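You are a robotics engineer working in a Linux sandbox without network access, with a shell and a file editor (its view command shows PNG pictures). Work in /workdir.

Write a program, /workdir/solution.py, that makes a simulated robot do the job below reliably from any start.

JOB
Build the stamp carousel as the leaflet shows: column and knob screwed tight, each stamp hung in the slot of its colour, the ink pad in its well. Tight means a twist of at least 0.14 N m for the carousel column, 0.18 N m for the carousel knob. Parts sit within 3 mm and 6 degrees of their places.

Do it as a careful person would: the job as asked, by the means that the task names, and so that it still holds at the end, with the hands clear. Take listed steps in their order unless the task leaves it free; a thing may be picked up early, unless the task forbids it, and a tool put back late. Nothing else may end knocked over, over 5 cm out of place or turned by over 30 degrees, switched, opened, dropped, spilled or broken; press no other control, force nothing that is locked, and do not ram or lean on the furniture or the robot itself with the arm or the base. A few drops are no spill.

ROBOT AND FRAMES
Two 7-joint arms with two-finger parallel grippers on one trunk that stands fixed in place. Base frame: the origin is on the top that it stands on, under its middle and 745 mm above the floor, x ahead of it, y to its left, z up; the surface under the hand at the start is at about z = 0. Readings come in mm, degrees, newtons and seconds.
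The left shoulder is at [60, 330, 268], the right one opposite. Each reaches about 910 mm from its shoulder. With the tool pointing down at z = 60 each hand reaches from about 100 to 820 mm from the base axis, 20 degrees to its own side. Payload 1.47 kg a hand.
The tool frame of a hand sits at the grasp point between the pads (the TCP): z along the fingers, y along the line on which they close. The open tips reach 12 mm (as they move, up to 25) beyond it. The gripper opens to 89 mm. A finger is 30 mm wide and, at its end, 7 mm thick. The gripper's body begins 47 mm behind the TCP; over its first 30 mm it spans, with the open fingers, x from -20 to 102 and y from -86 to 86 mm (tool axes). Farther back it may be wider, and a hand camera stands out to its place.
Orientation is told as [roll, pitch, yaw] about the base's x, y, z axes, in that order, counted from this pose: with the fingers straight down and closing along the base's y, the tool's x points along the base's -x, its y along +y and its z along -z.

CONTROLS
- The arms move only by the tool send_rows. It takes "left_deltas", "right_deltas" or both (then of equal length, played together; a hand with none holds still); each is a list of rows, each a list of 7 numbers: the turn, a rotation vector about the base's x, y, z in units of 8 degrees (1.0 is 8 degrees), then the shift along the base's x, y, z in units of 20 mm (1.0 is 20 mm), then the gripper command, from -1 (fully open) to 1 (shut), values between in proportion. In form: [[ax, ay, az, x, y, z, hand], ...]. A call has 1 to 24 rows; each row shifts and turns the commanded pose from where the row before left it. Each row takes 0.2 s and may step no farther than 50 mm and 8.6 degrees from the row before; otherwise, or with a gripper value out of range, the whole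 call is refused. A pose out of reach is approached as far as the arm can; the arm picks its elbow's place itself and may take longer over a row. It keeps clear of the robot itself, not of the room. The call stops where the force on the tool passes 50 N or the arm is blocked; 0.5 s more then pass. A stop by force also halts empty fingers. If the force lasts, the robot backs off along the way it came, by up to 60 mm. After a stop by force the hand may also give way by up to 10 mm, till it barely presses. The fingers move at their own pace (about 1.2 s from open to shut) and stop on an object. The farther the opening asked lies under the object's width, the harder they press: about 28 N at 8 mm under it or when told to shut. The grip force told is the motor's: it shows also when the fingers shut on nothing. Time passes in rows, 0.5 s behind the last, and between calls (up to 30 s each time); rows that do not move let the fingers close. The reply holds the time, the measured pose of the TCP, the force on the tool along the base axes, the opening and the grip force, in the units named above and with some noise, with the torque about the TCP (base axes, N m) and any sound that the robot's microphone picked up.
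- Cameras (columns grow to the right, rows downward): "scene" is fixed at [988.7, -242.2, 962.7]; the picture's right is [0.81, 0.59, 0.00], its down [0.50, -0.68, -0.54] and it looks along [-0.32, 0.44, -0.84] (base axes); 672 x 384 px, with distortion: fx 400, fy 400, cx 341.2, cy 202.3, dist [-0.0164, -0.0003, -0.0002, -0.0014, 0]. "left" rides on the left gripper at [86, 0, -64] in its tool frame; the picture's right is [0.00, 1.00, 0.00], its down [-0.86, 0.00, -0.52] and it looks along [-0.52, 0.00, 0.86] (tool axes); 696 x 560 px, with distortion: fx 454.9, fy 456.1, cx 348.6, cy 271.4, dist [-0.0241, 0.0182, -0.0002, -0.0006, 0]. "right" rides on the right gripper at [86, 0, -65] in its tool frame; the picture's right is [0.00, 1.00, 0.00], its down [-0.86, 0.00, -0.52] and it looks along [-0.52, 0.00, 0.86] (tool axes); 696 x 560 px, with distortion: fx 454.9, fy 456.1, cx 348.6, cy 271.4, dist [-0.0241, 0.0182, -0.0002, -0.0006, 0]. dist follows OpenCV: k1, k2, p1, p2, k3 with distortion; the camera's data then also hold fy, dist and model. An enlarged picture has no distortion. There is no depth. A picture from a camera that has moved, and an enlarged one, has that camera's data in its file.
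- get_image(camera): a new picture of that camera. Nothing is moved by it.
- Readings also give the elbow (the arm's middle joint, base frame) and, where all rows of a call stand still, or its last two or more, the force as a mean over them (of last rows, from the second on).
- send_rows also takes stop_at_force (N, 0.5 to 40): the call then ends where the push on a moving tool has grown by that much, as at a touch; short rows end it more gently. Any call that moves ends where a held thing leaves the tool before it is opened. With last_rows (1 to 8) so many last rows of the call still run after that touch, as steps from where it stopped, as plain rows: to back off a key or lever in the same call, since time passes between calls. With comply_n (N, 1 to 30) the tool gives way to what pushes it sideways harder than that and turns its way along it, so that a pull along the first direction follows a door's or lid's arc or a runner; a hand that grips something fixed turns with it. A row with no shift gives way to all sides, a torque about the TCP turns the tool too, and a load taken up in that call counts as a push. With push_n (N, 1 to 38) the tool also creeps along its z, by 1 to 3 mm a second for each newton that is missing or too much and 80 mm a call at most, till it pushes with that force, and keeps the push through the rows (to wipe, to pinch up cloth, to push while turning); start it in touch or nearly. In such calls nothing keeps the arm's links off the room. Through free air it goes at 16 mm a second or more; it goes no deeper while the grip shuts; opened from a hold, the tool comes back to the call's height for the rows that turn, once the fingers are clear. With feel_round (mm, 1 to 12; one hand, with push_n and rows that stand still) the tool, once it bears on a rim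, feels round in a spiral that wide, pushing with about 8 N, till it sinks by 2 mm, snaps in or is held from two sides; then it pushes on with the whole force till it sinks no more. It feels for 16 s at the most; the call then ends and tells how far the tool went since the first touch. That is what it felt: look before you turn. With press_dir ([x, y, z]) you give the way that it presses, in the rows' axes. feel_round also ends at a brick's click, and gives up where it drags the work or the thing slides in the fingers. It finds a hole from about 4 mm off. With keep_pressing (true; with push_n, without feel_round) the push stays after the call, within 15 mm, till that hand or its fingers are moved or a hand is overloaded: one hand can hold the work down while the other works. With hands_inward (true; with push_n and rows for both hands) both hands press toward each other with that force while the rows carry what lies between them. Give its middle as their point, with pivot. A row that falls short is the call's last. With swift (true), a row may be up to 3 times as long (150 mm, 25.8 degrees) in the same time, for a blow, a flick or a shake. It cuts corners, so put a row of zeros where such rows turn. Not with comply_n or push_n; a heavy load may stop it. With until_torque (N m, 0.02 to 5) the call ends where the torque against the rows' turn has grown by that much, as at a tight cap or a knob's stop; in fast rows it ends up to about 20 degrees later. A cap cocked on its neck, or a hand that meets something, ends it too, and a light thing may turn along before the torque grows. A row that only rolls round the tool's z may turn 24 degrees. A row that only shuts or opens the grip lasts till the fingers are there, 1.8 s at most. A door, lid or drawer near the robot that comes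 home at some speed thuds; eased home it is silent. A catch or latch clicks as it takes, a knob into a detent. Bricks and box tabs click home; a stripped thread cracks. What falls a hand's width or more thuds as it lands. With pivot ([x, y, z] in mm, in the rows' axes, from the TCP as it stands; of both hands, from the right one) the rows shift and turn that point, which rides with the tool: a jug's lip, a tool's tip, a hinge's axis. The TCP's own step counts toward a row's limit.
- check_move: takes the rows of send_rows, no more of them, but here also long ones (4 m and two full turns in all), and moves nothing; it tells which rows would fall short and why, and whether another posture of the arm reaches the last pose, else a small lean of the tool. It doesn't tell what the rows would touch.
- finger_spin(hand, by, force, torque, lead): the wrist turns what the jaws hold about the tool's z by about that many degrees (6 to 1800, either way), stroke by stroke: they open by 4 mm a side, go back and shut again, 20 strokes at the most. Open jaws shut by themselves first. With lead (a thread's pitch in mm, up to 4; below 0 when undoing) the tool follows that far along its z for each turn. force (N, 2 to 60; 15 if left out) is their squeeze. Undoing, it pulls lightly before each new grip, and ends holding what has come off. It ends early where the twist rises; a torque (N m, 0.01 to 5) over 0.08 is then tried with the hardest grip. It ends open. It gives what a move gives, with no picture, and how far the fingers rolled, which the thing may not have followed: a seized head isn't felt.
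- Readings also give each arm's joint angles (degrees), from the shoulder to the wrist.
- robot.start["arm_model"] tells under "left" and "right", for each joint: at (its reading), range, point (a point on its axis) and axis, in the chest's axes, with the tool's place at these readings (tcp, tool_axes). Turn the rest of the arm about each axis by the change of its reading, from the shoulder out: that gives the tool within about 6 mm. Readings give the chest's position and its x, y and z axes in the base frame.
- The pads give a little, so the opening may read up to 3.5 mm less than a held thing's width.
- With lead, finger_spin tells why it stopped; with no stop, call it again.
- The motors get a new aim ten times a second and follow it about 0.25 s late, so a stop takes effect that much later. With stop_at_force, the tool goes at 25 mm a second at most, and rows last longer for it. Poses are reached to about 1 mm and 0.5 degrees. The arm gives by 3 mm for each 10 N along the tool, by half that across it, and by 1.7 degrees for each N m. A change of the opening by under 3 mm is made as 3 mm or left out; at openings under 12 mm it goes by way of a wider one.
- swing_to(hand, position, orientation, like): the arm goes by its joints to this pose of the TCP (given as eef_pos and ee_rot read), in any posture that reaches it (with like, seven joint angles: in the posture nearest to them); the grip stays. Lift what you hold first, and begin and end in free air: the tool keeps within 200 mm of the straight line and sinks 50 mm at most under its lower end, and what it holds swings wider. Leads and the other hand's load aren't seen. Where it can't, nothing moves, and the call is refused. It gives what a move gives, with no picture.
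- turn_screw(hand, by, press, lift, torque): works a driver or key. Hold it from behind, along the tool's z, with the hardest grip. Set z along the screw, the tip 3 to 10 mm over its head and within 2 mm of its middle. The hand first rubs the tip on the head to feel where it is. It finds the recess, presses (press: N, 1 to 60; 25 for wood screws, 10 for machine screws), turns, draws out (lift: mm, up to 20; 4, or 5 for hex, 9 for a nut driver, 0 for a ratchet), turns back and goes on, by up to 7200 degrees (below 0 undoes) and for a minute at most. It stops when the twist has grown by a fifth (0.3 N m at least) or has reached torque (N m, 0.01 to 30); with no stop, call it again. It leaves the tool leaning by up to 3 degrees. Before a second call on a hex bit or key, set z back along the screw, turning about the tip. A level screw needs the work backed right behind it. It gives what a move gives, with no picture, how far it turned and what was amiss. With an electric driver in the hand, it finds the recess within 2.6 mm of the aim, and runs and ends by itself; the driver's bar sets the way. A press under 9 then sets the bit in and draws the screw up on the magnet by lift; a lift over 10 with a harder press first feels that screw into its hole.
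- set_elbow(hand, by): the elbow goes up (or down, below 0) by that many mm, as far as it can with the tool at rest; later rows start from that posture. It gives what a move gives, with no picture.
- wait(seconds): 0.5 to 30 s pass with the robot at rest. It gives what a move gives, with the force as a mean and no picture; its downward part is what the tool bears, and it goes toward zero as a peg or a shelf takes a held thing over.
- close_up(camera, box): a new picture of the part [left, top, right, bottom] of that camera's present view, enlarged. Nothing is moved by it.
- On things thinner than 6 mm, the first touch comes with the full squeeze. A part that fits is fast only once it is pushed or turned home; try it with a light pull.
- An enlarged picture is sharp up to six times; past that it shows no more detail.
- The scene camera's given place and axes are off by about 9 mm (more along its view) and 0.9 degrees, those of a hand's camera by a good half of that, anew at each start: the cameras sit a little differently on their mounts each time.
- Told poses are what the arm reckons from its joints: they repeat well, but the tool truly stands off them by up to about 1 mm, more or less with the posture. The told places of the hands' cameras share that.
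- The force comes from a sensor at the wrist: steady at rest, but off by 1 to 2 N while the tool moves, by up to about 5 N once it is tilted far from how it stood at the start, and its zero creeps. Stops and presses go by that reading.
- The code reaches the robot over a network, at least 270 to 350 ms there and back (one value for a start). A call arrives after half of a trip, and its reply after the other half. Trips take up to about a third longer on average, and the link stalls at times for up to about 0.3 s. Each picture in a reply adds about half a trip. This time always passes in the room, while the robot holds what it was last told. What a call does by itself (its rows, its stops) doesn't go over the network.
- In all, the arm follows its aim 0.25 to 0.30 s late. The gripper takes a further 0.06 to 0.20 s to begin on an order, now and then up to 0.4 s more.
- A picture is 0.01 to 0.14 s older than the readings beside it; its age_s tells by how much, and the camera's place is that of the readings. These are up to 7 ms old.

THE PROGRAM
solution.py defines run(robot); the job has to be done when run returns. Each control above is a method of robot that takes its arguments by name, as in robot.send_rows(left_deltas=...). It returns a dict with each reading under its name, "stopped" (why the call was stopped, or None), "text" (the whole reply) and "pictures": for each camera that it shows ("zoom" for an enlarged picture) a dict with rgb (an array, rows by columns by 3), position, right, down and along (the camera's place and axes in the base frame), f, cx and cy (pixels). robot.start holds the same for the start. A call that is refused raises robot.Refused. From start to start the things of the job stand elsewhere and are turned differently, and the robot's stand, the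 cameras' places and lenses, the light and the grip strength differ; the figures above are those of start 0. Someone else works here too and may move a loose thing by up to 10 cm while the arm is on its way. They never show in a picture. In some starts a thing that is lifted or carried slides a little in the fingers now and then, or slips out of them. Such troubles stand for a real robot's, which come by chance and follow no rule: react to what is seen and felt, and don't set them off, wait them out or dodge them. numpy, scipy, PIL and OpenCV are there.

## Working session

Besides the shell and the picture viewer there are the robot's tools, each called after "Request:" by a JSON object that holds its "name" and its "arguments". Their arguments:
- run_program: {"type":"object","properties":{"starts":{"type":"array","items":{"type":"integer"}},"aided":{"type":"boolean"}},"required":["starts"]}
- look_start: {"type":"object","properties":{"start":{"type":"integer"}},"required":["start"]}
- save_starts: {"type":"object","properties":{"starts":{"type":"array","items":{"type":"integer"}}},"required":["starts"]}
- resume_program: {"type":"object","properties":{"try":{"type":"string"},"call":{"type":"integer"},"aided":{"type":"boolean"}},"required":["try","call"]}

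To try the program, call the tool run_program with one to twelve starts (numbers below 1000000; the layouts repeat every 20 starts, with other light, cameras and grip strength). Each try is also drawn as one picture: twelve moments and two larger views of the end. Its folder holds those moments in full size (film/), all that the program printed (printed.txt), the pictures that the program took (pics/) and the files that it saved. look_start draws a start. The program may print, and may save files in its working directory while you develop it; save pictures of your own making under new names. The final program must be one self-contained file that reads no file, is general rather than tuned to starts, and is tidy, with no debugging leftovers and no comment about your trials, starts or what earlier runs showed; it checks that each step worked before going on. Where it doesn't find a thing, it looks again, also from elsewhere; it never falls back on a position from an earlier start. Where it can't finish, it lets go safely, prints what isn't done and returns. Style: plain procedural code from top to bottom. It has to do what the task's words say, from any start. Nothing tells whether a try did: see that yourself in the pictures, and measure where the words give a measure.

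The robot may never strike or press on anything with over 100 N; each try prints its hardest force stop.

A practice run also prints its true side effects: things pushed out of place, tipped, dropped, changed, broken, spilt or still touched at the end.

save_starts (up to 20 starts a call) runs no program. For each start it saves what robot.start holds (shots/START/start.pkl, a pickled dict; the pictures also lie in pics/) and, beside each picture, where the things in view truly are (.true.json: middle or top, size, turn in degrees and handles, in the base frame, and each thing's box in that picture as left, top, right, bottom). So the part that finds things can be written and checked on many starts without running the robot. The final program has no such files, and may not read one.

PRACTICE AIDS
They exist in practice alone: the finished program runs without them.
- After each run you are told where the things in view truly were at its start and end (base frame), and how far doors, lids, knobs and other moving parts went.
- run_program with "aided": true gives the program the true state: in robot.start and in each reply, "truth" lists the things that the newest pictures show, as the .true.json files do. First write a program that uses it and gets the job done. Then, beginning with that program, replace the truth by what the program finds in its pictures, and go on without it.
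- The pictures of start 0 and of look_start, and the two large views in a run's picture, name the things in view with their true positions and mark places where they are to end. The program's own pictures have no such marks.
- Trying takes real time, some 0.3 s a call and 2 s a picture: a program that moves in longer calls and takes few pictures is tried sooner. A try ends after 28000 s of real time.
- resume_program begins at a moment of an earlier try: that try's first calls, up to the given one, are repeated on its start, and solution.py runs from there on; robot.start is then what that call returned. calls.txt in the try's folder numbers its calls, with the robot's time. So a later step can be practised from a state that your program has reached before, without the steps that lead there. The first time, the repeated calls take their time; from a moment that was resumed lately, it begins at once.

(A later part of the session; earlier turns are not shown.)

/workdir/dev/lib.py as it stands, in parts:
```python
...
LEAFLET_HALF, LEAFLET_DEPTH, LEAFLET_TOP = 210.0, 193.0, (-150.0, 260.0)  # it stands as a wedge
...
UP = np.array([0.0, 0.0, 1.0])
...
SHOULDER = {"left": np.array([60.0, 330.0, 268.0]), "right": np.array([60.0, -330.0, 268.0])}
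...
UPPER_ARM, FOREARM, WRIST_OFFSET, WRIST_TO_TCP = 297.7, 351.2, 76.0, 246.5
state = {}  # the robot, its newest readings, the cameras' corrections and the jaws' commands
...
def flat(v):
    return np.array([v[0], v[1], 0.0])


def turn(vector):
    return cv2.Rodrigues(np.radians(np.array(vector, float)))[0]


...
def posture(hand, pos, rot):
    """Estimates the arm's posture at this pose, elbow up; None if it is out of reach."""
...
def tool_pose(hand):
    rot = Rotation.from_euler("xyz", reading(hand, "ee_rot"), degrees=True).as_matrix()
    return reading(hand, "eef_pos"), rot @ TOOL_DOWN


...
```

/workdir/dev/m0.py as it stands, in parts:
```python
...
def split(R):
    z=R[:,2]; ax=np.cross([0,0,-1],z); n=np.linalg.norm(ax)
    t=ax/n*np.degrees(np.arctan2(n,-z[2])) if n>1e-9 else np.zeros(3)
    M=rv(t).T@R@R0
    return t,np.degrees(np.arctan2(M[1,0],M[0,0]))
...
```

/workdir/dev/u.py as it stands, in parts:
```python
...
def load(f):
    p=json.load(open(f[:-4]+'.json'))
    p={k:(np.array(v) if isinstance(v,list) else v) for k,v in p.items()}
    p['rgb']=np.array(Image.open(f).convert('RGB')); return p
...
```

```bash
cd /workdir && cat > dev/t76.py <<'E'
import pickle,glob,os,sys,numpy as np
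sys.path.insert(0,'/workdir/dev'); import lib
from lib import *
rows=[]
for d in sorted(sum([glob.glob('/workdir/runs/%s_start*'%r) for r in sys.argv[1:]],[])):
    if not os.path.exists(d+'/log.pkl'): continue
    L=pickle.load(open(d+'/log.pkl','rb'))
    lf=L['things'].get('leaflet')
    if not lf: continue
    edge=lf['pos']+np.array([[LEAFLET_TOP[0],y,LEAFLET_TOP[1]] for y in np.linspace(-210,210,85)])@lf['rot'].T
    for i,(name,k,rd,tr,p) in enumerate(L['log']):
        if name not in('send_rows',) or 'left_deltas' not in k: continue
        e=np.array(rd['left_elbow']); arm=np.linspace(SHOULDER['left'],e,60)
        D=np.linalg.norm(arm[:,None]-edge[None],axis=2); a,b=np.unravel_index(D.argmin(),D.shape)
        state['readings']=rd; P=posture('left',*tool_pose('left'))
        De=np.linalg.norm(np.linspace(SHOULDER['left'],P['elbow'],60)[:,None]-edge[None],axis=2).min() if P else np.nan
        rows.append((D.min(),De,os.path.basename(d),i+1,'leant' in rd['text'],a,b,np.round(e),np.round(rd['left_joint angles']),np.round(rd['left_eef_pos']),P['stoop'] if P else np.nan))
rows.sort(key=lambda r:r[0]); seen={}
for r in rows:
    key=(r[2],r[3]//12)
    if key in seen and not r[4]: continue
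    seen[key]=1
    if len(seen)<32 or r[4]: print('%.0f est %.0f'%r[:2],*r[2:-1],'%.0f'%r[-1])
print(len(rows), SHOULDER, UPPER_ARM, edge[[0,-1]])
E
python3 dev/t76.py 033 036 042 043 044 047 050 053 | cut -c1-170
```

```text
42 est 101 050_start1001 520 False 30 68 [341. 404. 333.] [-24.  73.  66.  97. -24.  48. -84.] [517. -49.  37.] 43
59 est 110 050_start1001 516 True 29 70 [324. 430. 363.] [-31.  68.  70.  95. -20.  57. -86.] [547.   3. 102.] 37
60 est 93 053_start1108 322 True 27 67 [326. 413. 373.] [-27.  64.  63.  84. -11.  65. -96.] [592.  42. 105.] 43
61 est 69 033_start409 510 True 27 71 [317. 434. 375.] [-18.  60. -25.  61.  27.  53. -13.] [691. 713.  65.] 57
61 est 69 033_start409 511 True 27 71 [317. 435. 375.] [-18.  60. -25.  60.  27.  53. -13.] [691. 713.  65.] 57
64 est 98 053_start1108 325 True 27 67 [322. 416. 380.] [-28.  63.  63.  88. -10.  62. -95.] [580.  35. 104.] 41
64 est 75 044_start914 175 False 27 49 [316. 226. 378.] [ 17.  59.  26.  70. -11.  39. -39.] [ 647. -109.   35.] 56
65 est 74 033_start409 512 True 26 71 [315. 430. 385.] [-16.  58. -28.  60.  28.  56. -14.] [690. 713.  93.] 54
66 est 68 043_start809 438 False 27 73 [304. 457. 382.] [-26.  57. -10.  61.  11.  50.  -6.] [691. 713.  65.] 57
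66 est 68 043_start816 412 False 27 66 [323. 410. 382.] [-14.  58. -13.  57.  12.  66. -12.] [705. 583.  66.] 57
66 est 66 053_start1106 493 False 23 67 [320. 388. 401.] [-13.  53.   0.  75.   5.  37. -17.] [763. 476.  30.] 53
67 est 67 043_start806 414 False 23 66 [322. 378. 401.] [-10.  53.  -4.  75.  11.  38. -21.] [763. 477.  30.] 53
67 est 70 033_start416 340 False 27 66 [323. 408. 383.] [-14.  57. -14.  58.  12.  66. -11.] [707. 582.  67.] 56
67 est 74 042_start814 178 False 27 48 [310. 216. 382.] [ 21.  58.  20.  70.  -5.  39. -42.] [ 647. -107.   34.] 56
67 est 68 053_start1009 447 False 27 74 [300. 463. 382.] [-28.  57.  -6.  61.   6.  51.  -4.] [692. 712.  65.] 57
67 est 67 050_start1006 425 False 23 65 [322. 380. 401.] [-10.  53.  -3.  75.  10.  37. -20.] [763. 476.  29.] 53
67 est 68 033_start406 413 False 23 66 [323. 373. 400.] [ -8.  54.  -6.  75.  14.  38. -22.] [764. 477.  30.] 53
67 est 71 047_start919 462 False 27 69 [314. 433. 383.] [-19.  57. -14.  62.  14.  51.  -4.] [712. 672.  66.] 56
67 est 69 043_start815 392 False 27 66 [323. 405. 385.] [-14.  57. -10.  58.   9.  66.  37.] [713. 560.  66.] 56
67 est 68 033_start406 374 False 24 71 [311. 426. 397.] [ -20.   54.   -4.   67.  -18.   48. -116.] [710. 655.  65.] 54
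67 est 68 053_start1106 445 False 23 70 [310. 421. 401.] [ -19.   53.   -6.   69.  -15.   47. -118.] [708. 653.  66.] 53
68 est 68 047_start909 497 False 27 73 [298. 465. 385.] [-29.  57.  -5.  62.   5.  50.  -4.] [690. 713.  66.] 57
68 est 68 050_start1009 444 False 27 75 [295. 473. 382.] [-32.  57.   0.  61.  -0.  50.  -1.] [692. 713.  65.] 57
68 est 73 043_start806 156 False 27 50 [297. 190. 383.] [ 28.  57.  13.  70. -13.  34.  -2.] [ 655. -124.   35.] 56
68 est 68 050_start1009 443 True 28 75 [294. 474. 382.] [-32.  57.   0.  60.  -0.  50.  -1.] [692. 713.  65.] 57
68 est 72 050_start1006 158 False 27 48 [295. 188. 382.] [ 29.  58.  12.  70. -11.  34.  -3.] [ 656. -126.   35.] 57
68 est 68 050_start1006 379 False 23 69 [309. 428. 399.] [ -21.   54.   -3.   68.  -18.   47. -117.] [709. 655.  65.] 54
68 est 68 043_start806 369 False 23 70 [309. 427. 400.] [ -21.   54.   -3.   68.  -18.   47. -116.] [709. 653.  64.] 54
68 est 71 043_start819 441 False 27 70 [311. 439. 384.] [-22.  57. -10.  62.  10.  50.  -2.] [712. 672.  65.] 56
68 est 68 042_start810 326 False 25 61 [328. 360. 394.] [ -5.  55.  -6.  66. -11.  88. -26.] [597. 475.  37.] 55
69 est 71 033_start419 410 False 27 69 [312. 437. 385.] [-21.  57. -12.  62.  12.  50.  -3.] [712. 673.  65.] 56
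69 est 71 050_start1002 553 False 27 61 [327. 387. 387.] [-10.  56.  -9.  70.  16.  40. -21.] [762. 527.  29.] 56
69 est 71 050_start1003 197 False 26 45 [299. 199. 388.] [ 27.  56.   9.  66. -11.  47.   8.] [675. -61.  49.] 56
69 est 70 043_start802 505 False 27 62 [326. 393. 387.] [-12.  56.  -6.  70.  13.  40. -20.] [764. 526.  29.] 56
31851 {'left': array([ 60., 330., 268.]), 'right': array([  60., -330.,  268.])} 297.7 [[203.60872632  35.36037533 260.00071777]
 [203.81927095 455.36032256 259.99924518]]
```

```bash
cd /workdir && grep -n "^def " dev/p5.py dev/p6.py dev/p9.py | cut -c1-110 | tr '\n' ';' ; echo; sed -n '/^def plan_grasp/,/^def [a-z_]*(.*):$/p' dev/p5.py | head -70; grep -n "travel(" dev/p[1-9].py | cut -c1-150
```

```text
dev/p5.py:10:def look_from(hand, pos, yaw):;dev/p5.py:17:def viewpoint(hand, point, roll, height, side=0.0):;dev/p5.py:24:def hand_for(point):;dev/p5.py:28:def locate(name):;dev/p5.py:48:def calibrate(hand, name, stations):;dev/p5.py:64:def survey():;dev/p5.py:98:def overlap(thing, hold, pos, rot):;dev/p5.py:105:def surroundings(thing):;dev/p5.py:113:def closing_lines(thing, hold):;dev/p5.py:127:def grasp_pose(thing, hold, closing, lean):;dev/p5.py:140:def as_held(thing, hand, hold, pos, rot):;dev/p5.py:148:def make_grasp(thing, hand, hold, closing, lean, around):;dev/p5.py:174:def grasps(thing, hands, holds, leans):;dev/p5.py:183:def size_of(thing):;dev/p5.py:187:def approach(grasp):;dev/p5.py:216:def close_in(hand, pos, rot, way=45.0):;dev/p5.py:225:def grip(grasp):;dev/p5.py:247:def held_thing():;dev/p5.py:255:def measure_held(view, blockers=()):;dev/p5.py:280:def let_go(spare=SPARE):;dev/p5.py:292:def levelled(up, yaw):;dev/p5.py:297:def free_spots(hand, radius, maps, origin):;dev/p5.py:315:def resting_pose(held, rot, spot):;dev/p5.py:322:def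 resting_ways(held):;dev/p5.py:347:def raising_cost(thing, maps):;dev/p5.py:355:def plan_rest(held, origin, maps):;dev/p5.py:374:def set_down():;dev/p5.py:401:def plan_relay(thing):;dev/p6.py:18:def place_of(name):;dev/p6.py:29:def on_lips(place):;dev/p6.py:35:def way_in(place):;dev/p6.py:44:def placing_rots(held, place):;dev/p6.py:53:def plan_placing(held, place, maps):;dev/p6.py:60:def obstacles_for(name):;dev/p6.py:66:def plan_fetch(thing, most_cost):;dev/p6.py:83:def fetch(name):;dev/p6.py:114:def built(but=None):;dev/p6.py:118:def check_base(view, blockers):;dev/p6.py:127:def check_column(view, blockers):;dev/p6.py:137:def refit_wheel(wheel, view, blockers):;dev/p6.py:142:def find_slots():;dev/p6.py:158:def sight_place(name):;dev/p6.py:179:def hover_with(name):;dev/p6.py:206:def lower_into_place(name):;dev/p6.py:226:def turn_wheel_to(yaw):;dev/p6.py:233:def straighten_wheel():;dev/p6.py:243:def slide_home(name):;dev/p6.py:258:def lower_stamp(name):;dev/p6.py:266:def hang(name):;dev/p6.py:275:def rehang(name):;dev/p6.py:295:def leave_slot():;dev/p6.py:304:def seen_in_place(name, view):;dev/p6.py:322:def is_in_place(name, hovering):;dev/p6.py:338:def twist_about(point):;dev/p6.py:344:def roll(angle, **options):;dev/p6.py:350:def reach_round(name, pos, rot, width):;dev/p6.py:357:def pinch(name, width):;dev/p6.py:362:def stand_upright(name):;dev/p6.py:374:def run_in(name, angle):;dev/p6.py:394:def reach_for_foot(width):;dev/p6.py:405:def tighten(name):;dev/p6.py:426:def stands_high_by(name):;dev/p6.py:442:def screw_tight(name):;dev/p9.py:5:def recover(keep=None):;dev/p9.py:27:def set_right(name):;dev/p9.py:32:def put_in_place(name):;dev/p9.py:47:def do_step(name):;dev/p9.py:60:def succeeds(attempts, action, *arguments):;dev/p9.py:74:def ease_of(name):;dev/p9.py:81:def inspect():;dev/p9.py:95:def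 build():;dev/p9.py:107:def withdraw():;dev/p9.py:120:def begin(robot):;dev/p9.py:129:def run(robot):;
dev/p4.py:114:def travel(hand, pos, rot):
dev/p4.py:144:    travel(hand, PARKED[hand], tool_rot(bearing(PARKED[hand] - SHOULDER[hand]) - 180.0))
dev/p5.py:13:    travel(hand, np.array(pos, float), tool_rot(yaw))
dev/p5.py:192:    travel(hand, grasp["pos"] - grasp["rot"][:, 2] * HOVER, grasp["rot"])
dev/p5.py:382:        travel(hand, resting_pose(state["held"], plan["rot"], plan["spot"])[0] + UP * (BOARD_TOP + LIFT), plan["rot"])
dev/p6.py:187:            travel("left", way_in(place)[0] - rot @ state["held"]["pos"], rot)
dev/p6.py:282:    travel("left", pos + UP * HOVER, rot)
dev/p6.py:330:        travel("left", pos, tool_rot(yaw))
dev/p6.py:352:    travel("left", pos - rot[:, 2] * HOVER, rot)
dev/p6.py:430:    travel("left", top + UP * 25.0, tool_rot(bearing(top - SHOULDER["left"]) - 180.0))
```

```bash
cd /workdir && cat dev/p9.py
```

```text
# ---------------------------------------------------------------- the job

def recover(keep=None):
    """After a trouble: gets the hand clear, and sets down what it holds, unless that is to be kept."""
    held = state["held"]
    if held:
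        set_jaws(held["hand"], 0.0)
        if reading(held["hand"], "opening") < held["hold"][2] - 5.0:
            fallen = in_room(held, *tool_pose(held["hand"]))
            things[held["name"]] = new_thing(held["name"], fallen["pos"] - UP * lowest(fallen), fallen["rot"])
            state["doubtful"].add(held["name"])
            state["held"] = held = None
        elif held["kind"] == "stamp":
            leave_slot()
    for hand in state["at work"]:
        if not held and reading(hand, "opening") > 5.0:
            set_jaws(hand, max(reading(hand, "opening") + 8.0, state["jaws"][hand]))
        pos, rot = tool_pose(hand)
        heights = [height for height in range(0, 160, 10) if posture(hand, pos + UP * height, rot)]
        shift(hand, UP * min(max(heights, default=0.0), max(240.0 - pos[2], 0.0)), 12.0)
    if held and (held["name"] != keep or held["tries"] != 1 or "base" in state["doubtful"]):
        set_down()


def set_right(name):
    """Sets a part right that may sit askew in its place; tells whether it was felt there."""
    return name in STAMPS and rehang(name) or name in THREADS and stand_upright(name)


def put_in_place(name):
    """Fetches a part, puts it in its place and checks that it is there."""
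    if not state["held"]:
        if name in state["tried"] and (is_in_place(name, False) or set_right(name) and is_in_place(name, True)):
            return
        state["tried"].discard(name)
        state["placed"].discard(name)
        fetch(name)
    state["held"]["tries"] += 1
    (hang if name in STAMPS else lower_into_place)(name)
    if not is_in_place(name, True):
        state["doubtful"].add(name)
        raise Trouble(f"the {name} is not seen in its place")


def do_step(name):
    """Does one step of the leaflet."""
    if state["troubled"]:
        recover(keep=name)
    locate("base")
    if name in STAMPS and (state["troubled"] or "wheel" in state["doubtful"]):
        find_slots()
    put_in_place(name)
    state["placed"].add(name)
    if name in THREADS:
        screw_tight(name)


def succeeds(attempts, action, *arguments):
    """Tries an action until it goes through without a trouble; tells whether it did."""
    for _ in range(attempts):
        try:
            action(*arguments)
            state["troubled"] = False
            return True
        except Trouble as trouble:
            note("TROUBLE", trouble)  #DBG
            print(*arguments, trouble, sep=": ")
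            state["troubled"] = True
    return False


def ease_of(name):
    """Stamps that stand upright and near come first, as that clears room for the others; the pad comes last."""
    thing = things.get(name)
    ease = np.linalg.norm(thing["pos"] - SHOULDER["left"]) + 10.0 * tilt_of(thing) if thing else np.inf
    return name == "pad", ease


def inspect():
    """Looks at the carousel from three sides; a stamp or pad that is not seen in place is not done."""
    if state["troubled"]:
        recover()
    locate("base")
    find_slots()
    unseen = state["placed"] - set(STACK)
    for roll in (0.0, 120.0, -120.0):
        if unseen:
            view = look_from("left", *viewpoint("left", place_of("wheel")["pos"], roll, 190.0))
            unseen = {name for name in unseen if not seen_in_place(name, view)}
    state["placed"] -= unseen


def build():
    """Goes through the leaflet's steps in their order; what fails after the stack is tried again later."""
    for name in STACK:
        if not succeeds(8, do_step, name):
            state["placed"].discard(name)
            return
    state["doubtful"].add("wheel")  # tightening the knob may have turned it
    for names in (STAMPS, *3 * [[*STAMPS, "pad"]]):
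        if any([succeeds(4, do_step, name) for name in sorted(set(names) - state["placed"], key=ease_of)]):
            succeeds(2, inspect)


def withdraw():
    """Sets down whatever is still held, and takes the hands clear."""
    try:
        if state["troubled"]:
            recover()
    except Trouble:
        if state["held"]:
            feel_along(state["held"]["hand"], -UP * lowest(held_thing()))
            let_go()
    for hand in list(state["at work"]):
        park(hand)


def begin(robot):
    things.clear()
    state.update({
        "robot": robot, "readings": robot.start, "gain": {}, "held": None, "troubled": False,
        "jaws": dict.fromkeys(SHOULDER, FULL_OPENING), "mount": {hand: np.zeros(6) for hand in SHOULDER},
        "ground": np.zeros((*GRID.shape[:2], 4), np.float32), "at work": set(SHOULDER),
        "placed": set(), "tried": set(), "doubtful": set(), "refuted": {}, "failed": {}, "bad spots": []})


def run(robot):
    begin(robot)
    if succeeds(2, survey):
        build()
    succeeds(3, withdraw)
    missing = [name for name in (*STACK, *STAMPS, "pad") if name not in state["placed"]]
    print(f"Not done: {', '.join(missing)}." if missing else "The carousel is built.")
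```

```bash
cd /workdir && sed -n 1,17p dev/p6.py; sed -n 60,225p dev/p6.py; sed -n 300,336p dev/p6.py
```

```text
# ---------------------------------------------------------------- the parts' places

# The stack in the leaflet's order: height of each part's seat, and where it first comes to bear.
STACK = {"column": (18.0, 23.0), "ring": (68.0, 68.0), "wheel": (76.0, 76.0),
         "sleeve": (104.0, 104.0), "dish": (121.0, 121.0), "knob": (125.0, 131.0)}
STAMPS = [f"{colour} stamp" for colour in COLOURS]
COLUMN_TOP, WELL_FLOOR = 137.0, 12.0
LEEWAYS = {"column": 6.0, "knob": 3.0, "pad": 3.5}  # less than it stands high when it bears on a rim
HANG_DEPTH, ENTRY_RADIUS, ENTRY_RISE = 33.0, 97.0, 11.0  # a stamp's foot is this far below the wheel
SLOT_SPARE = 7.0  # between hanging stamps the fingers open only this much wider than a head
THREADS = {"column": (1.25, 0.14), "knob": (1.0, 0.18)}  # pitch, and the twist that counts as tight
AMPLE_TWIST = 0.27  # no thread is twisted harder than this; the fingers often slip before
STROKE, LAST_TURN = 280.0, {"column": 48.0, "knob": 100.0}  # how far the wrist turns in one grip


def obstacles_for(name):
    """The obstacles on a part's way in, without those that it is made to pass closely."""
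    close = [] if name == "pad" else ["wheel", *STAMPS] if name in STAMPS else STACK
    return obstacles(without=[name, "base", *(other for other in state["placed"] if other in close)])


def plan_fetch(thing, most_cost):
    """A grasp with which the left hand can put the part straight into its place, if there is one."""
    leans = (0, -12, 12, -20, 20, -30, 30)
    if tilt_of(thing) > 25.0 and thing["kind"] not in ("ring", "sleeve"):
        return None
    if 32.0 < tilt_of(thing) < 148.0:  # these two are too short to be stood up on the table
        leans = (-45, 45, -55, 55, -38, 38, -20, 20)
    place, maps, best, placing = place_of(thing["name"]), obstacles_for(thing["name"]), (None, most_cost), {}
    for grasp in grasps(thing, ["left"], HOLDS[thing["kind"]][:1], leans):
        cost, key = grasp["cost"] + 0.08 * abs(abs(grasp["lean"]) - abs(leans[0])), grasp["lean"]
        if cost < best[1]:
            if key not in placing or thing["kind"] in ("wheel", "pad") or tilt_of(thing) > 5.0:
                placing[key] = plan_placing(grasp["held"], place, maps)[1]
            best = min(best, (grasp, cost + placing[key]), key=by_score)
    return best[0]


def fetch(name):
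    """Gets the part into the left hand, first bringing it nearer or standing it up if need be."""
    relays = 0
    for _ in range(10):
        thing = locate(name)
        direct = plan_fetch(thing, IMPOSSIBLE if relays else 8.0)
        grasp = direct or plan_relay(thing)
        if not grasp:
            grasp = direct = plan_fetch(thing, IMPOSSIBLE)
        if not grasp:
            distrust(thing)
            raise Trouble(f"the hands cannot get at the {name}")
        note("plan", name, "direct" if direct else "relay", grasp["hand"], grasp["hold"], grasp["lean"], grasp["cost"], grasp["pos"], yaw_and_lean(grasp["rot"]))  #DBG
        grasp = approach(grasp)
        if grasp:
            grip(grasp)
            shift(grasp["hand"], UP * 24.0, 8.0)
            held_thing()
            shift(grasp["hand"], UP * (LIFT - 30.0))
            held_thing()
            if direct:
                return
            relays += 1
            if relays > 2:
                state["bad spots"].append(thing["pos"])
            set_down()
    raise Trouble(f"the {name} could not be brought into the left hand")


# ---------------------------------------------------------------- putting parts in place

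def built(but=None):
    return [things[name] for name in state["placed"] if name != but]


def check_base(view, blockers):
    base, match = fit_flat(things["base"], [view], (4, 2, 1), 4.0, blockers=blockers)
    note("base", base, match, base["pos"] - things["base"]["pos"])  #DBG
    if match < 0.4:
        state["doubtful"].add("base")
        raise Trouble("the base is not where it was")
    accept(base)


def check_column(view, blockers):
    """Measures where the column stands; where it is hidden, the base tells that."""
    column, match = fit(things["column"], [view], (2, 1, 0.5), (2, 2, 0.1), (0.1, 0.1, 3), blockers=blockers)
    note("column", column, match, column["pos"] - place_of("column")["pos"])  #DBG
    if match > 0.55:
        accept(moved(things["base"], flat(column["pos"] - place_of("column")["pos"])))
    else:
        check_base(look("left"), [things["column"], *blockers])


def refit_wheel(wheel, view, blockers):
    """Measures how the wheel is turned and tilted, as it is free to do both."""
    return fit(wheel, [view], (4, 2, 0.8), (0.5, 0.5, 0.1), (0.7, 0.7, 4), blockers=blockers)


def find_slots():
    """Looks at the wheel on its column, and tells by the colours how it is turned."""
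    seat = place_of("wheel")
    for roll in (0.0, 110.0, -110.0):
        view = look_from("left", *viewpoint("left", seat["pos"], roll, 190.0))
        turned = [moved(seat, turned=UP * yaw, about=seat["pos"]) for yaw in range(0, 360, 5)]
        wheel, match = refit_wheel(max(turned, key=lambda wheel: colour_match(wheel, view)), view, built("wheel"))
        note("slots", wheel, match, colour_match(wheel, view), against_truth(wheel))  #DBG
        if match > 0.55 and colour_match(wheel, view) > 0.2:
            turn_wheel_to(bearing(wheel["rot"][:, 0]))
            accept(wheel)
            return
    state["doubtful"].add("base")
    raise Trouble("the wheel is not where it was")


def sight_place(name):
    """Measures the held part and its place, in one picture if it can show both; returns the place."""
    thing = held_thing()
    if name in STAMPS:
        view = look("left", (middle_of(thing) + on_axis(place_of(name), HANG_DEPTH)) / 2, 68.0)
    else:
        view = look("left", middle_of(thing) - UP * 12.0 * (name in STACK), size_of(thing) + 20.0)
    if not measure_held(view, built()):
        raise Trouble(f"the {name} is not seen in the fingers")
    if name in STAMPS:
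        wheel, match = refit_wheel(things["wheel"], view, [held_thing(), *built("wheel")])
        note("wheel", wheel, match, against_truth(wheel))  #DBG
        if match > 0.6:
            accept(wheel)
    elif name in ("column", "pad"):
        check_base(look("left"), [held_thing(), *built()])
    elif name != "wheel":  # the wheel hides all that is under it
        check_column(view, [held_thing(), *built("column")])
    return place_of(name)


def hover_with(name):
    """Brings the held part over the start of its way in, measuring again until it is true to it."""
    place = place_of(name)
    for attempt in range(4):
        if not attempt or tilt_of(held_thing()) > 6.0:
            rot, cost = plan_placing(state["held"], place, obstacles_for(name))
            if cost >= IMPOSSIBLE:
                raise Trouble(f"the way to the {name}'s place is not free")
            travel("left", way_in(place)[0] - rot @ state["held"]["pos"], rot)
        place = sight_place(name)
        if tilt_of(held_thing()) > 11.0:
            state["held"]["tries"] += 1
            raise Trouble(f"the {name} has swung in the fingers")
        if tilt_of(held_thing()) > 6.0:
            continue
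        here, here_rot = tool_pose("left")
        rot = levelled(state["held"]["rot"][:, 2], yaw_and_lean(here_rot)[0])
        if state["held"]["kind"] in ("wheel", "pad", "stamp"):
            rot = min(placing_rots(state["held"], place), key=lambda option: np.linalg.norm(option - here_rot))
        pos = way_in(place)[0] - rot @ state["held"]["pos"]
        move("left", pos, rot, 6.0)
        if np.linalg.norm(flat(pos - here)) < 3.0 and np.linalg.norm(turn_vector(rot @ here_rot.T)) < 3.5:
            state["tried"].add(name)
            return place
    raise Trouble(f"the {name} does not line up with its place")


def lower_into_place(name):
    """Lowers the held part onto its seat, feeling for the hole, and lets go once it bears there."""
    hover_with(name)
    seat, gap, in_hole = WELL_FLOOR if name == "pad" else STACK[name][1], np.inf, False
    for _ in range(4):
        touched = feel_along("left", UP * (seat - 6.0 - held_thing()["pos"][2]), enough=8.5)
        last_gap, gap = gap, held_thing()["pos"][2] - seat
        note("lowered", touched, gap, reading("left", "wrist_force"), against_truth(held_thing()))  #DBG
        if not in_hole and gap > last_gap - 2.5:  # it has only crept in the fingers
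            break
        if gap < LEEWAYS.get(name, 7.0) + 1.5 * in_hole:
            if touched or reading("left", "wrist_force")[2] > 3.0:
                return let_go(12.0)
            break
        in_hole = bool(stand_still("left", 4, push_n=8, feel_round=3, press_dir=[0, 0, -1])["stopped"])
    if name == "wheel" or not touched:
        state["doubtful"].add("base")
    raise Trouble(f"the {name} does not come to bear on its seat")


        shift("left", UP * (hub[2] - HANG_DEPTH + ENTRY_RISE - stamp["pos"][2]), 4.0)
        shift("left", unit(out) * ENTRY_RADIUS - out, 5.0)


def seen_in_place(name, view):
    """Whether the view shows the part in its place; a threaded one may still stand high."""
    place = place_of(name)
    heights = sorted(set(STACK[name])) if name in THREADS else [place["pos"][2]]
    starts = [moved(place, UP * (height - place["pos"][2])) for height in heights] + [on_lips(place)] * (name in STAMPS)
    fits = [fit(start, [view], (3.5, 1.5, 0.6), 2, (2, 2, 4), blockers=built(name)) for start in starts]
    if name in STAMPS and fits[1][1] < max(fits[0][1] + 0.15, 0.75):  # a head alone does not tell the two apart
        fits.pop()
    thing, match = max(fits, key=by_score)
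    miss = np.hypot(np.linalg.norm(flat(thing["pos"] - place["pos"])),
                    thing["pos"][2] - np.clip(thing["pos"][2], heights[0], heights[-1]))
    note("in place?", thing, match, colour_match(thing, view), miss, thing["pos"] - place["pos"], against_truth(thing))  #DBG
    if match < 0.45 or colour_match(thing, view) < 0.25 or miss > 2.8 or tilt_of(thing) > 5.0:
        return False
    accept(thing if name in ("wheel", *STAMPS) else dict(place, pos=np.append(place["pos"][:2], thing["pos"][2])))
    return True


def is_in_place(name, hovering):
    """Looks at the part's place, from where the hand hovers and, failing that, from other sides."""
    place = place_of(name)
    point, half = middle_of(place), size_of(place) + 14.0
    if hovering and seen_in_place(name, look("left", point, half)):
        return True
    for roll in (0.0, 100.0, -100.0):
        pos, yaw = viewpoint("left", point, roll, 230.0 - point[2])
        travel("left", pos, tool_rot(yaw))
        if seen_in_place(name, look("left", point, half)):
            return True
    return False


# ---------------------------------------------------------------- screwing
```

```bash
cd /workdir && sed -n 1,47p dev/p5.py; sed -n 146,246p dev/p5.py; sed -n 345,430p dev/p5.py
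```

```text
# ---------------------------------------------------------------- looking round

LOOKOUTS = [("left", (540, 340, 330), -90), ("left", (550, 500, 320), 90), ("left", (540, 700, 320), -90),
            ("left", (560, 0, 300), -90), ("right", (540, -260, 300), 90), ("left", (540, 160, 330), 90),
            ("left", (600, 540, 300), 180), ("right", (620, -120, 300), 180), ("left", (620, 260, 300), 180)]


def look_from(hand, pos, yaw):
    if not state["held"]:
        state["jaws"][hand] = FULL_OPENING
    travel(hand, np.array(pos, float), tool_rot(yaw))
    return look(hand)


def viewpoint(hand, point, roll, height, side=0.0):
    """A position and yaw from which the hand's camera, at this roll of the wrist, sees a point."""
    yaw = bearing(point - SHOULDER[hand]) - 180.0 + roll
    pos = point + tool_rot(yaw) @ [0.4 * (height + 64.0) - 86.0, side, -height]
    return drawn_in(hand, pos, 0.0, 630.0 - 0.6 * max(pos[2] - 220.0, 0.0)), yaw


def hand_for(point):
    return min(SHOULDER, key=lambda hand: np.linalg.norm(point - SHOULDER[hand]) - 100.0 * (hand == "left"))


def locate(name):
    """Looks for a thing whose place is not sure: round where it last was, then all over the table."""
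    if name in things and name not in state["doubtful"]:
        return things[name]
    state["doubtful"].add(name)
    lookouts, views = LOOKOUTS, []
    if name in things:
        last = middle_of(things[name])
        near = [(hand_for(last), *viewpoint(hand_for(last), last, roll, 280.0)) for roll in (70.0, -70.0)]
        lookouts = near + sorted(LOOKOUTS, key=lambda lookout: np.linalg.norm(lookout[1] - last))
    for lookout in lookouts:
        views.append(look_from(*lookout))
        review(views[-1])
        if name not in state["doubtful"] or not find([name], views[-3:], least=0.5):
            return things[name]
    if find([name], views, least=0.33):
        raise Trouble(f"the {name} is nowhere to be seen")
    return things[name]




def make_grasp(thing, hand, hold, closing, lean, around):
    """A grasp with its cost, shifted and raised until the fingertips are clear; after a miss, also of edges."""
    (pos, rot), (maps, floor, rough), width = grasp_pose(thing, hold, closing, lean), around, hold[2]
    along, opening, misses = rot[:, 2], min(width + SPARE, FULL_OPENING), state["failed"].get(thing["name"], [])
    fingers = np.vstack([pos + along * (tip_length(width) - tip_length(gap)) + hand_points(round(gap))[0] @ rot.T
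                         for gap in (width + 10.0, opening)])
    tips = fingers[fingers[:, 2] < fingers[:, 2].min() + 7.0]
    slides = (0.0, 7.0, -7.0) + (12.0, -12.0) * bool(60.0 < tilt_of(thing) < 120.0)
    offsets = [aside + UP * max((floor[cells(fingers + aside)] + 1.0 - fingers[:, 2]).max(), 0.0)
               for aside in np.outer(slides, unit(flat(rot[:, 0])))]
    offset = min(offsets, key=lambda by: np.linalg.norm(by) + 5000.0 * len(misses) * rough[cells(tips + by)].mean()
                 + IMPOSSIBLE * (overlap(thing, hold, pos + by, rot) < 4))
    pos, fingers = pos + offset, fingers + offset
    low_tips = fingers[fingers[:, 2] < lowest(thing) + 12.0]
    contact = overlap(thing, hold, pos, rot)
    across, _, ahead = corners_of(relative(thing, pos, rot)).T
    pokes_palm = ((ahead < -42.0) & (np.abs(across) < 62.0)).any()
    cost = IMPOSSIBLE if contact < 4 or pokes_palm else pose_cost(
        hand, [pos, pos - along * HOVER / 3, pos - along * HOVER, pos + UP * LIFT], rot, opening, maps)
    cost += (0.3 * max(7 - contact, 0) + 2.0 * HOLDS[thing["kind"]].index(hold) + 0.04 * abs(lean)
             + 4.0 * abs(rot[2, 1]) + 60.0 * rough[cells(low_tips)].max(initial=0.0)
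             + 3.0 * sum(np.linalg.norm(turn_vector(rot @ missed.T)) % 180.0 < 35.0 for missed in misses))
    return {"hand": hand, "hold": hold, "lean": lean, "pos": pos, "rot": rot, "cost": cost,
            "held": as_held(thing, hand, hold, pos, rot)}


def grasps(thing, hands, holds, leans):
    """The possible grasps of a thing, the easiest first."""
    around = surroundings(thing)
    hands = [hand for hand in hands if np.linalg.norm(flat(thing["pos"] - SHOULDER[hand])) < 860.0]
    found = [make_grasp(thing, hand, hold, closing, lean, around) for hold in holds for hand in hands
             for closing in closing_lines(thing, hold) if abs(closing[2]) < 0.6 for lean in leans]
    return sorted((grasp for grasp in found if grasp["cost"] < IMPOSSIBLE), key=lambda grasp: grasp["cost"])


def size_of(thing):
    return np.linalg.norm(corners_of(thing) - middle_of(thing), axis=1).max()


def approach(grasp):
    """Hovers before a grasp and looks; returns it corrected, or None if the thing is not as thought."""
    hand, name = grasp["hand"], grasp["held"]["name"]
    before = things[name]
    state["jaws"][hand] = min(grasp["hold"][2] + SPARE, FULL_OPENING)
    travel(hand, grasp["pos"] - grasp["rot"][:, 2] * HOVER, grasp["rot"])
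    wide = look(hand)
    review(wide)
    thing = things[name]
    if np.linalg.norm(middle_of(thing) - middle_of(before)) > 15.0:
        return None
    close = [look(hand, middle_of(thing), size_of(thing) + 10.0)]
    thing, score = polish(thing, close, (3, 1.5, 0.7), enough=0.65)
    if score < 0.95:
        rival = best_pose(name, [wide], all_rests(name))[0] or thing
        thing, score = max((thing, score), polish(rival, close, (3, 1.5, 0.7), enough=0.65), key=by_score)
    note("seen", thing, score, "was", before, against_truth(thing))  #DBG
    if score < (0.42 if name in state["refuted"] else 0.58):
        state["doubtful"].add(name)
        if find([name], [wide], least=0.5) or np.linalg.norm(things[name]["pos"] - before["pos"]) < 10.0:
            distrust(before)
        return None
    accept(thing)
    if angle_between(thing["rot"][:, 2], before["rot"][:, 2]) > 20.0:
        return None
    better = make_grasp(thing, hand, grasp["hold"], grasp["rot"][:, 1], grasp["lean"], surroundings(thing))
    return better if better["cost"] < grasp["cost"] + 4.0 else None


def close_in(hand, pos, rot, way=45.0):
    """Moves along the fingers into a pose, feeling the last of the way; returns how far it fell short."""
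    move(hand, pos - rot[:, 2] * way, rot)
    short = feel_along(hand, rot[:, 2] * way, force=5.0, step=4.0)
    if short:
        shift(hand, -rot[:, 2] * 2.0)
    return short


def grip(grasp):
    """Takes the thing with this grasp, and checks that it is between the fingers and nothing heavier with it."""
    hand, hold, name = grasp["hand"], grasp["hold"], grasp["held"]["name"]
    deeper = 3.0 * min(len(state["failed"].get(name, [])), 2)  # a part that was missed may lie lower than it looks
    unloaded = reading(hand, "wrist_force")[2]
    short = close_in(hand, grasp["pos"] + grasp["rot"][:, 2] * deeper, grasp["rot"])
    if overlap(things[name], hold, *tool_pose(hand)) >= 3 and -4.5 < set_jaws(hand, 0.0) - hold[2] < 2.5:
        note("gripped", name, short, reading(hand, "opening"), reading(hand, "grip_force"))  #DBG
        held = as_held(things[name], hand, hold, *tool_pose(hand))
        shift(hand, UP * 6.0)
        if unloaded - reading(hand, "wrist_force")[2] < 4.0:
            state["held"] = held
            del things[name]
            return
        shift(hand, -UP * 6.0, 2.0)
    note("missed", short, reading(hand, "opening"))  #DBG
    state["failed"].setdefault(name, []).append(grasp["rot"])
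    set_jaws(hand, hold[2] + SPARE)
    shift(hand, -grasp["rot"][:, 2] * (HOVER - short))
    raise Trouble(f"the fingers did not get hold of the {name}")




def raising_cost(thing, maps):
    """How hard it will be to grip a lying part so that the left hand can stand it up."""
    hold, across = HOLDS[thing["kind"]][0], np.cross(thing["rot"][:, 2], UP)
    poses = [grasp_pose(thing, hold, sign * across, sign * -45.0) for sign in (1, -1)]
    return min(pose_cost("left", [pos + UP * 8.0, pos - rot[:, 2] * HOVER], rot, hold[2] + SPARE, maps)
               for pos, rot in poses)


def plan_rest(held, origin, maps):
    """The best spot, not far from the origin, and turn of the tool for setting the held part down."""
    hand, opening, best = held["hand"], min(held["hold"][2] + SPARE, FULL_OPENING), {"cost": IMPOSSIBLE}
    for up, way_cost in resting_ways(held):
        if way_cost >= best["cost"]:
            break
        outline = corners_of(resting_pose(held, levelled(up, 0.0), np.zeros(3))[1])[:, :2]
        for spot_cost, spot in free_spots(hand, np.linalg.norm(outline, axis=1).max(), maps, origin):
            for yaw in range(0, 360, 20):
                rot = levelled(up, yaw)
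                pos, thing = resting_pose(held, rot, spot)
                cost = way_cost + spot_cost + pose_cost(hand, [pos, pos + UP * (BOARD_TOP + LIFT)], rot, opening, maps)
                if cost < best["cost"] and 45.0 < tilt_of(thing) < 135.0:
                    cost += min(raising_cost(thing, maps), 25.0)
                if cost < best["cost"]:
                    best = {"cost": cost, "rot": rot, "spot": spot, "thing": thing}
    return best


def set_down():
    """Sets the held part down gently on a free spot; where it touches too early, on another."""
    hand, name = state["held"]["hand"], state["held"]["name"]
    for attempt in range(5):
        plan = plan_rest(state["held"], held_thing()["pos"], obstacles())
        if plan["cost"] >= IMPOSSIBLE:
            break
        note("rest", plan["thing"], plan["cost"], yaw_and_lean(plan["rot"]))  #DBG
        travel(hand, resting_pose(state["held"], plan["rot"], plan["spot"])[0] + UP * (BOARD_TOP + LIFT), plan["rot"])
        seen = measure_held(look(hand, middle_of(held_thing()), size_of(held_thing()) + 12.0))
        amiss = swing(held_thing()["rot"][:, 2], plan["thing"]["rot"][:, 2])
        if np.linalg.norm(amiss) > 8.0:
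            continue
        rot, height = turn(amiss) @ plan["rot"], 34.0 if seen else LIFT
        move(hand, resting_pose(state["held"], rot, plan["spot"])[0] + UP * height, rot)
        touched = feel_along(hand, -UP * (height + 26.0), enough=BOARD_TOP + 28.0)
        note("touch", touched, held_thing(), reading(hand, "wrist_force"))  #DBG
        if touched and lowest(held_thing()) < BOARD_TOP + 9.0 * max(attempt, 1):
            state["tried"].discard(name)
            if not seen or 8.0 < tilt_of(held_thing()) % 90.0 < 82.0:
                state["doubtful"].add(name)
            return let_go()
        state["bad spots"].append(plan["spot"])
        shift(hand, UP * LIFT)
    raise Trouble(f"there is no place to set the {name} down")


def plan_relay(thing):
    """The grasp, of either hand, that best brings a part nearer or nearer to upright."""
    options = grasps(thing, SHOULDER, HOLDS[thing["kind"]], (0, -15, 15, -25, 25, -35, 35, -45, 45, -55, 55))
    options = [(grasp, grasp["cost"] + resting_ways(grasp["held"])[0][1]) for grasp in options]
    maps, tried, best = obstacles(without=[thing["name"]]), set(), (None, IMPOSSIBLE)
    for grasp, least_cost in sorted(options, key=by_score):
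        key = (grasp["hand"], grasp["hold"], *np.round(grasp["held"]["rot"][:, 2], 1))
        if key not in tried and len(tried) < 12 and least_cost < best[1] - 3.0:
            tried.add(key)
            rest = plan_rest(grasp["held"], thing["pos"], maps)
            best = min(best, (grasp, grasp["cost"] + rest["cost"]), key=by_score)
    return best[0]
```

```bash
cd /workdir && ls shots | head -30 | tr '\n' ' '; cat > dev/t77.py <<'E'
import pickle,glob,os,sys,json,numpy as np
sys.path.insert(0,'/workdir/dev'); import lib
from lib import *
T={}
for s in range(20):
    for f in glob.glob('/workdir/shots/%d/**/*.true.json'%s,recursive=True):
        J=json.load(open(f)); J=J if isinstance(J,list) else J.get('things',J)
        for x in J:
            if 'leaflet' in x['name']: T[s]=x
print(T[9])
rows=[]
for d in sorted(sum([glob.glob('/workdir/runs/%s_start*'%r) for r in sys.argv[1:]],[])):
    if not os.path.exists(d+'/log.pkl'): continue
    L=pickle.load(open(d+'/log.pkl','rb')); t=T[int(d.split('start')[1])%20]
    lf=L['things'].get('leaflet'); R=turn(UP*(t['yaw']-90)); p0=flat(np.array(t['centre']))+R@[96.5,0,0]
    pts=np.array([[LEAFLET_TOP[0],y,LEAFLET_TOP[1]] for y in np.linspace(-210,210,85)])
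    edge=p0+pts@R.T; e2=lf['pos']+pts@lf['rot'].T
    for i,(name,k,rd,tr,p) in enumerate(L['log']):
        if name not in('send_rows',) or 'left_deltas' not in k or rd['left_elbow'][2]>420: continue
        e=np.array(rd['left_elbow']); arm=np.linspace(SHOULDER['left'],e,60)
        D=np.linalg.norm(arm[:,None]-edge[None],axis=2); a,b=np.unravel_index(D.argmin(),D.shape)
        rows.append((D.min(),np.linalg.norm(arm[:,None]-e2[None],axis=2).min(),os.path.basename(d),i+1,'leant' in rd['text'],a,b,np.round(rd['left_joint angles'][:4])))
rows.sort(key=lambda r:r[0]); seen={}
for r in rows:
    key=(r[2],r[3]//12)
    if key in seen and not r[4]: continue
    seen[key]=1
    if len(seen)<22 or r[4]: print('%.1f fit %.1f'%r[:2],*r[2:])
E
python3 dev/t77.py 033 036 042 043 044 047 050 053 | cut -c1-250
```

```text
0 1 10 100 101 102 103 104 105 106 107 108 109 11 110 111 112 113 114 115 116 117 118 119 12 13 14 15 16 17 Traceback (most recent call last):
  File "/workdir/dev/t77.py", line 10, in <module>
    print(T[9])
          ~^^^
KeyError: 9
```

```bash
cd /workdir && ls shots/9 shots/9/pics; python3 -c "
import json,glob
for f in glob.glob('shots/9/**/*.true.json',recursive=True):
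    J=json.load(open(f)); print(f,type(J), [x['name'] for x in (J if isinstance(J,list) else J['things'])][:30])
"; python3 -c "
import pickle
L=pickle.load(open('runs/053_start1009/log.pkl','rb'))
for n,k,rd,tr,p in L['log']:
    for x in tr or []:
        if 'leaflet' in x['name']: print(x); raise SystemExit
"
```

```text
shots/9:
pics
start.pkl

shots/9/pics:
000_left.json
000_left.png
000_left.true.json
000_right.json
000_right.png
000_right.true.json
000_scene.json
000_scene.png
000_scene.true.json
shots/9/pics/000_scene.true.json <class 'dict'> ['stamp carousel base', 'bearing ring', 'red office stamp', 'orange office stamp', 'yellow office stamp', 'green office stamp', 'teal office stamp', 'blue office stamp', 'purple office stamp', 'pink office stamp', 'slotted wheel', 'spacer sleeve', 'clip dish', 'blue ink pad tin', 'carousel column', 'carousel knob']
shots/9/pics/000_right.true.json <class 'dict'> ['stamp carousel base', 'bearing ring', 'red office stamp', 'orange office stamp', 'yellow office stamp', 'green office stamp', 'teal office stamp', 'blue office stamp', 'purple office stamp', 'pink office stamp', 'slotted wheel', 'spacer sleeve', 'clip dish', 'blue ink pad tin', 'carousel column', 'carousel knob']
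shots/9/pics/000_left.true.json <class 'dict'> ['stamp carousel base', 'bearing ring', 'red office stamp', 'orange office stamp', 'yellow office stamp', 'green office stamp', 'teal office stamp', 'blue office stamp', 'purple office stamp', 'pink office stamp', 'slotted wheel', 'spacer sleeve', 'clip dish', 'blue ink pad tin', 'carousel column', 'carousel knob']
```

```bash
cd /workdir && cat > dev/t77.py <<'E'
import pickle,glob,os,sys,json,numpy as np
sys.path.insert(0,'/workdir/dev'); import lib
from lib import *
T={9:(261,235,92),6:(258,235,95),8:(272,248,89),1:(266,238,88),3:(255,254,90),5:(259,255,86)}
rows=[]
for d in sorted(sum([glob.glob('/workdir/runs/%s_start*'%r) for r in sys.argv[1:]],[])):
    s=int(d.split('start')[1])%20
    if not os.path.exists(d+'/log.pkl') or s not in T: continue
    L=pickle.load(open(d+'/log.pkl','rb')); t=T[s]
    lf=L['things'].get('leaflet'); R=turn(UP*(t[2]-90)); p0=np.array([t[0],t[1],0])+R@[96.5,0,0]
    pts=np.array([[LEAFLET_TOP[0],y,LEAFLET_TOP[1]] for y in np.linspace(-210,210,85)])
    edge=p0+pts@R.T; e2=lf['pos']+pts@lf['rot'].T
    for i,(name,k,rd,tr,p) in enumerate(L['log']):
        if name not in('send_rows',) or 'left_deltas' not in k or rd['left_elbow'][2]>420: continue
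        e=np.array(rd['left_elbow']); arm=np.linspace(SHOULDER['left'],e,60)
        D=np.linalg.norm(arm[:,None]-edge[None],axis=2); a,b=np.unravel_index(D.argmin(),D.shape)
        rows.append((D.min(),np.linalg.norm(arm[:,None]-e2[None],axis=2).min(),os.path.basename(d),i+1,'leant' in rd['text'],a,b,np.round(rd['left_joint angles'][:4])))
rows.sort(key=lambda r:r[0]); seen={}
for r in rows:
    key=(r[2],r[3]//12)
    if key in seen and not r[4]: continue
    seen[key]=1
    if len(seen)<18 or r[4]: print('%.1f fit %.1f'%r[:2],*r[2:])
E
python3 dev/t77.py 033 036 042 043 044 047 050 053 | cut -c1-250
```

```text
43.3 fit 42.1 050_start1001 520 False 31 68 [-24.  73.  66.  97.]
60.8 fit 58.9 050_start1001 516 True 30 70 [-31.  68.  70.  95.]
62.1 fit 60.8 033_start409 510 True 27 71 [-18.  60. -25.  61.]
62.2 fit 60.9 033_start409 511 True 27 71 [-18.  60. -25.  60.]
66.5 fit 60.3 053_start1108 322 True 30 67 [-27.  64.  63.  84.]
66.7 fit 65.2 033_start409 512 True 27 71 [-16.  58. -28.  60.]
67.4 fit 65.7 043_start809 438 False 27 73 [-26.  57. -10.  61.]
67.4 fit 67.0 033_start406 413 False 23 66 [-8. 54. -6. 75.]
67.7 fit 67.2 033_start406 374 False 24 70 [-20.  54.  -4.  67.]
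67.9 fit 66.6 043_start806 414 False 23 66 [-10.  53.  -4.  75.]
68.0 fit 66.9 050_start1006 425 False 23 67 [-10.  53.  -3.  75.]
68.1 fit 66.3 053_start1106 493 False 23 67 [-13.  53.   0.  75.]
68.2 fit 66.7 053_start1009 447 False 28 74 [-28.  57.  -6.  61.]
68.8 fit 67.8 050_start1006 379 False 24 71 [-21.  54.  -3.  68.]
69.0 fit 67.7 050_start1006 158 False 28 49 [29. 58. 12. 70.]
69.1 fit 67.6 043_start806 156 False 27 50 [28. 57. 13. 70.]
69.1 fit 67.6 050_start1009 444 False 28 75 [-32.  57.   0.  61.]
69.2 fit 68.0 043_start806 369 False 24 70 [-21.  54.  -3.  68.]
69.3 fit 67.7 050_start1009 443 True 28 75 [-32.  57.   0.  60.]
69.4 fit 67.5 053_start1106 445 False 24 70 [-19.  53.  -6.  69.]
70.5 fit 63.9 053_start1108 325 True 30 67 [-28.  63.  63.  88.]
```

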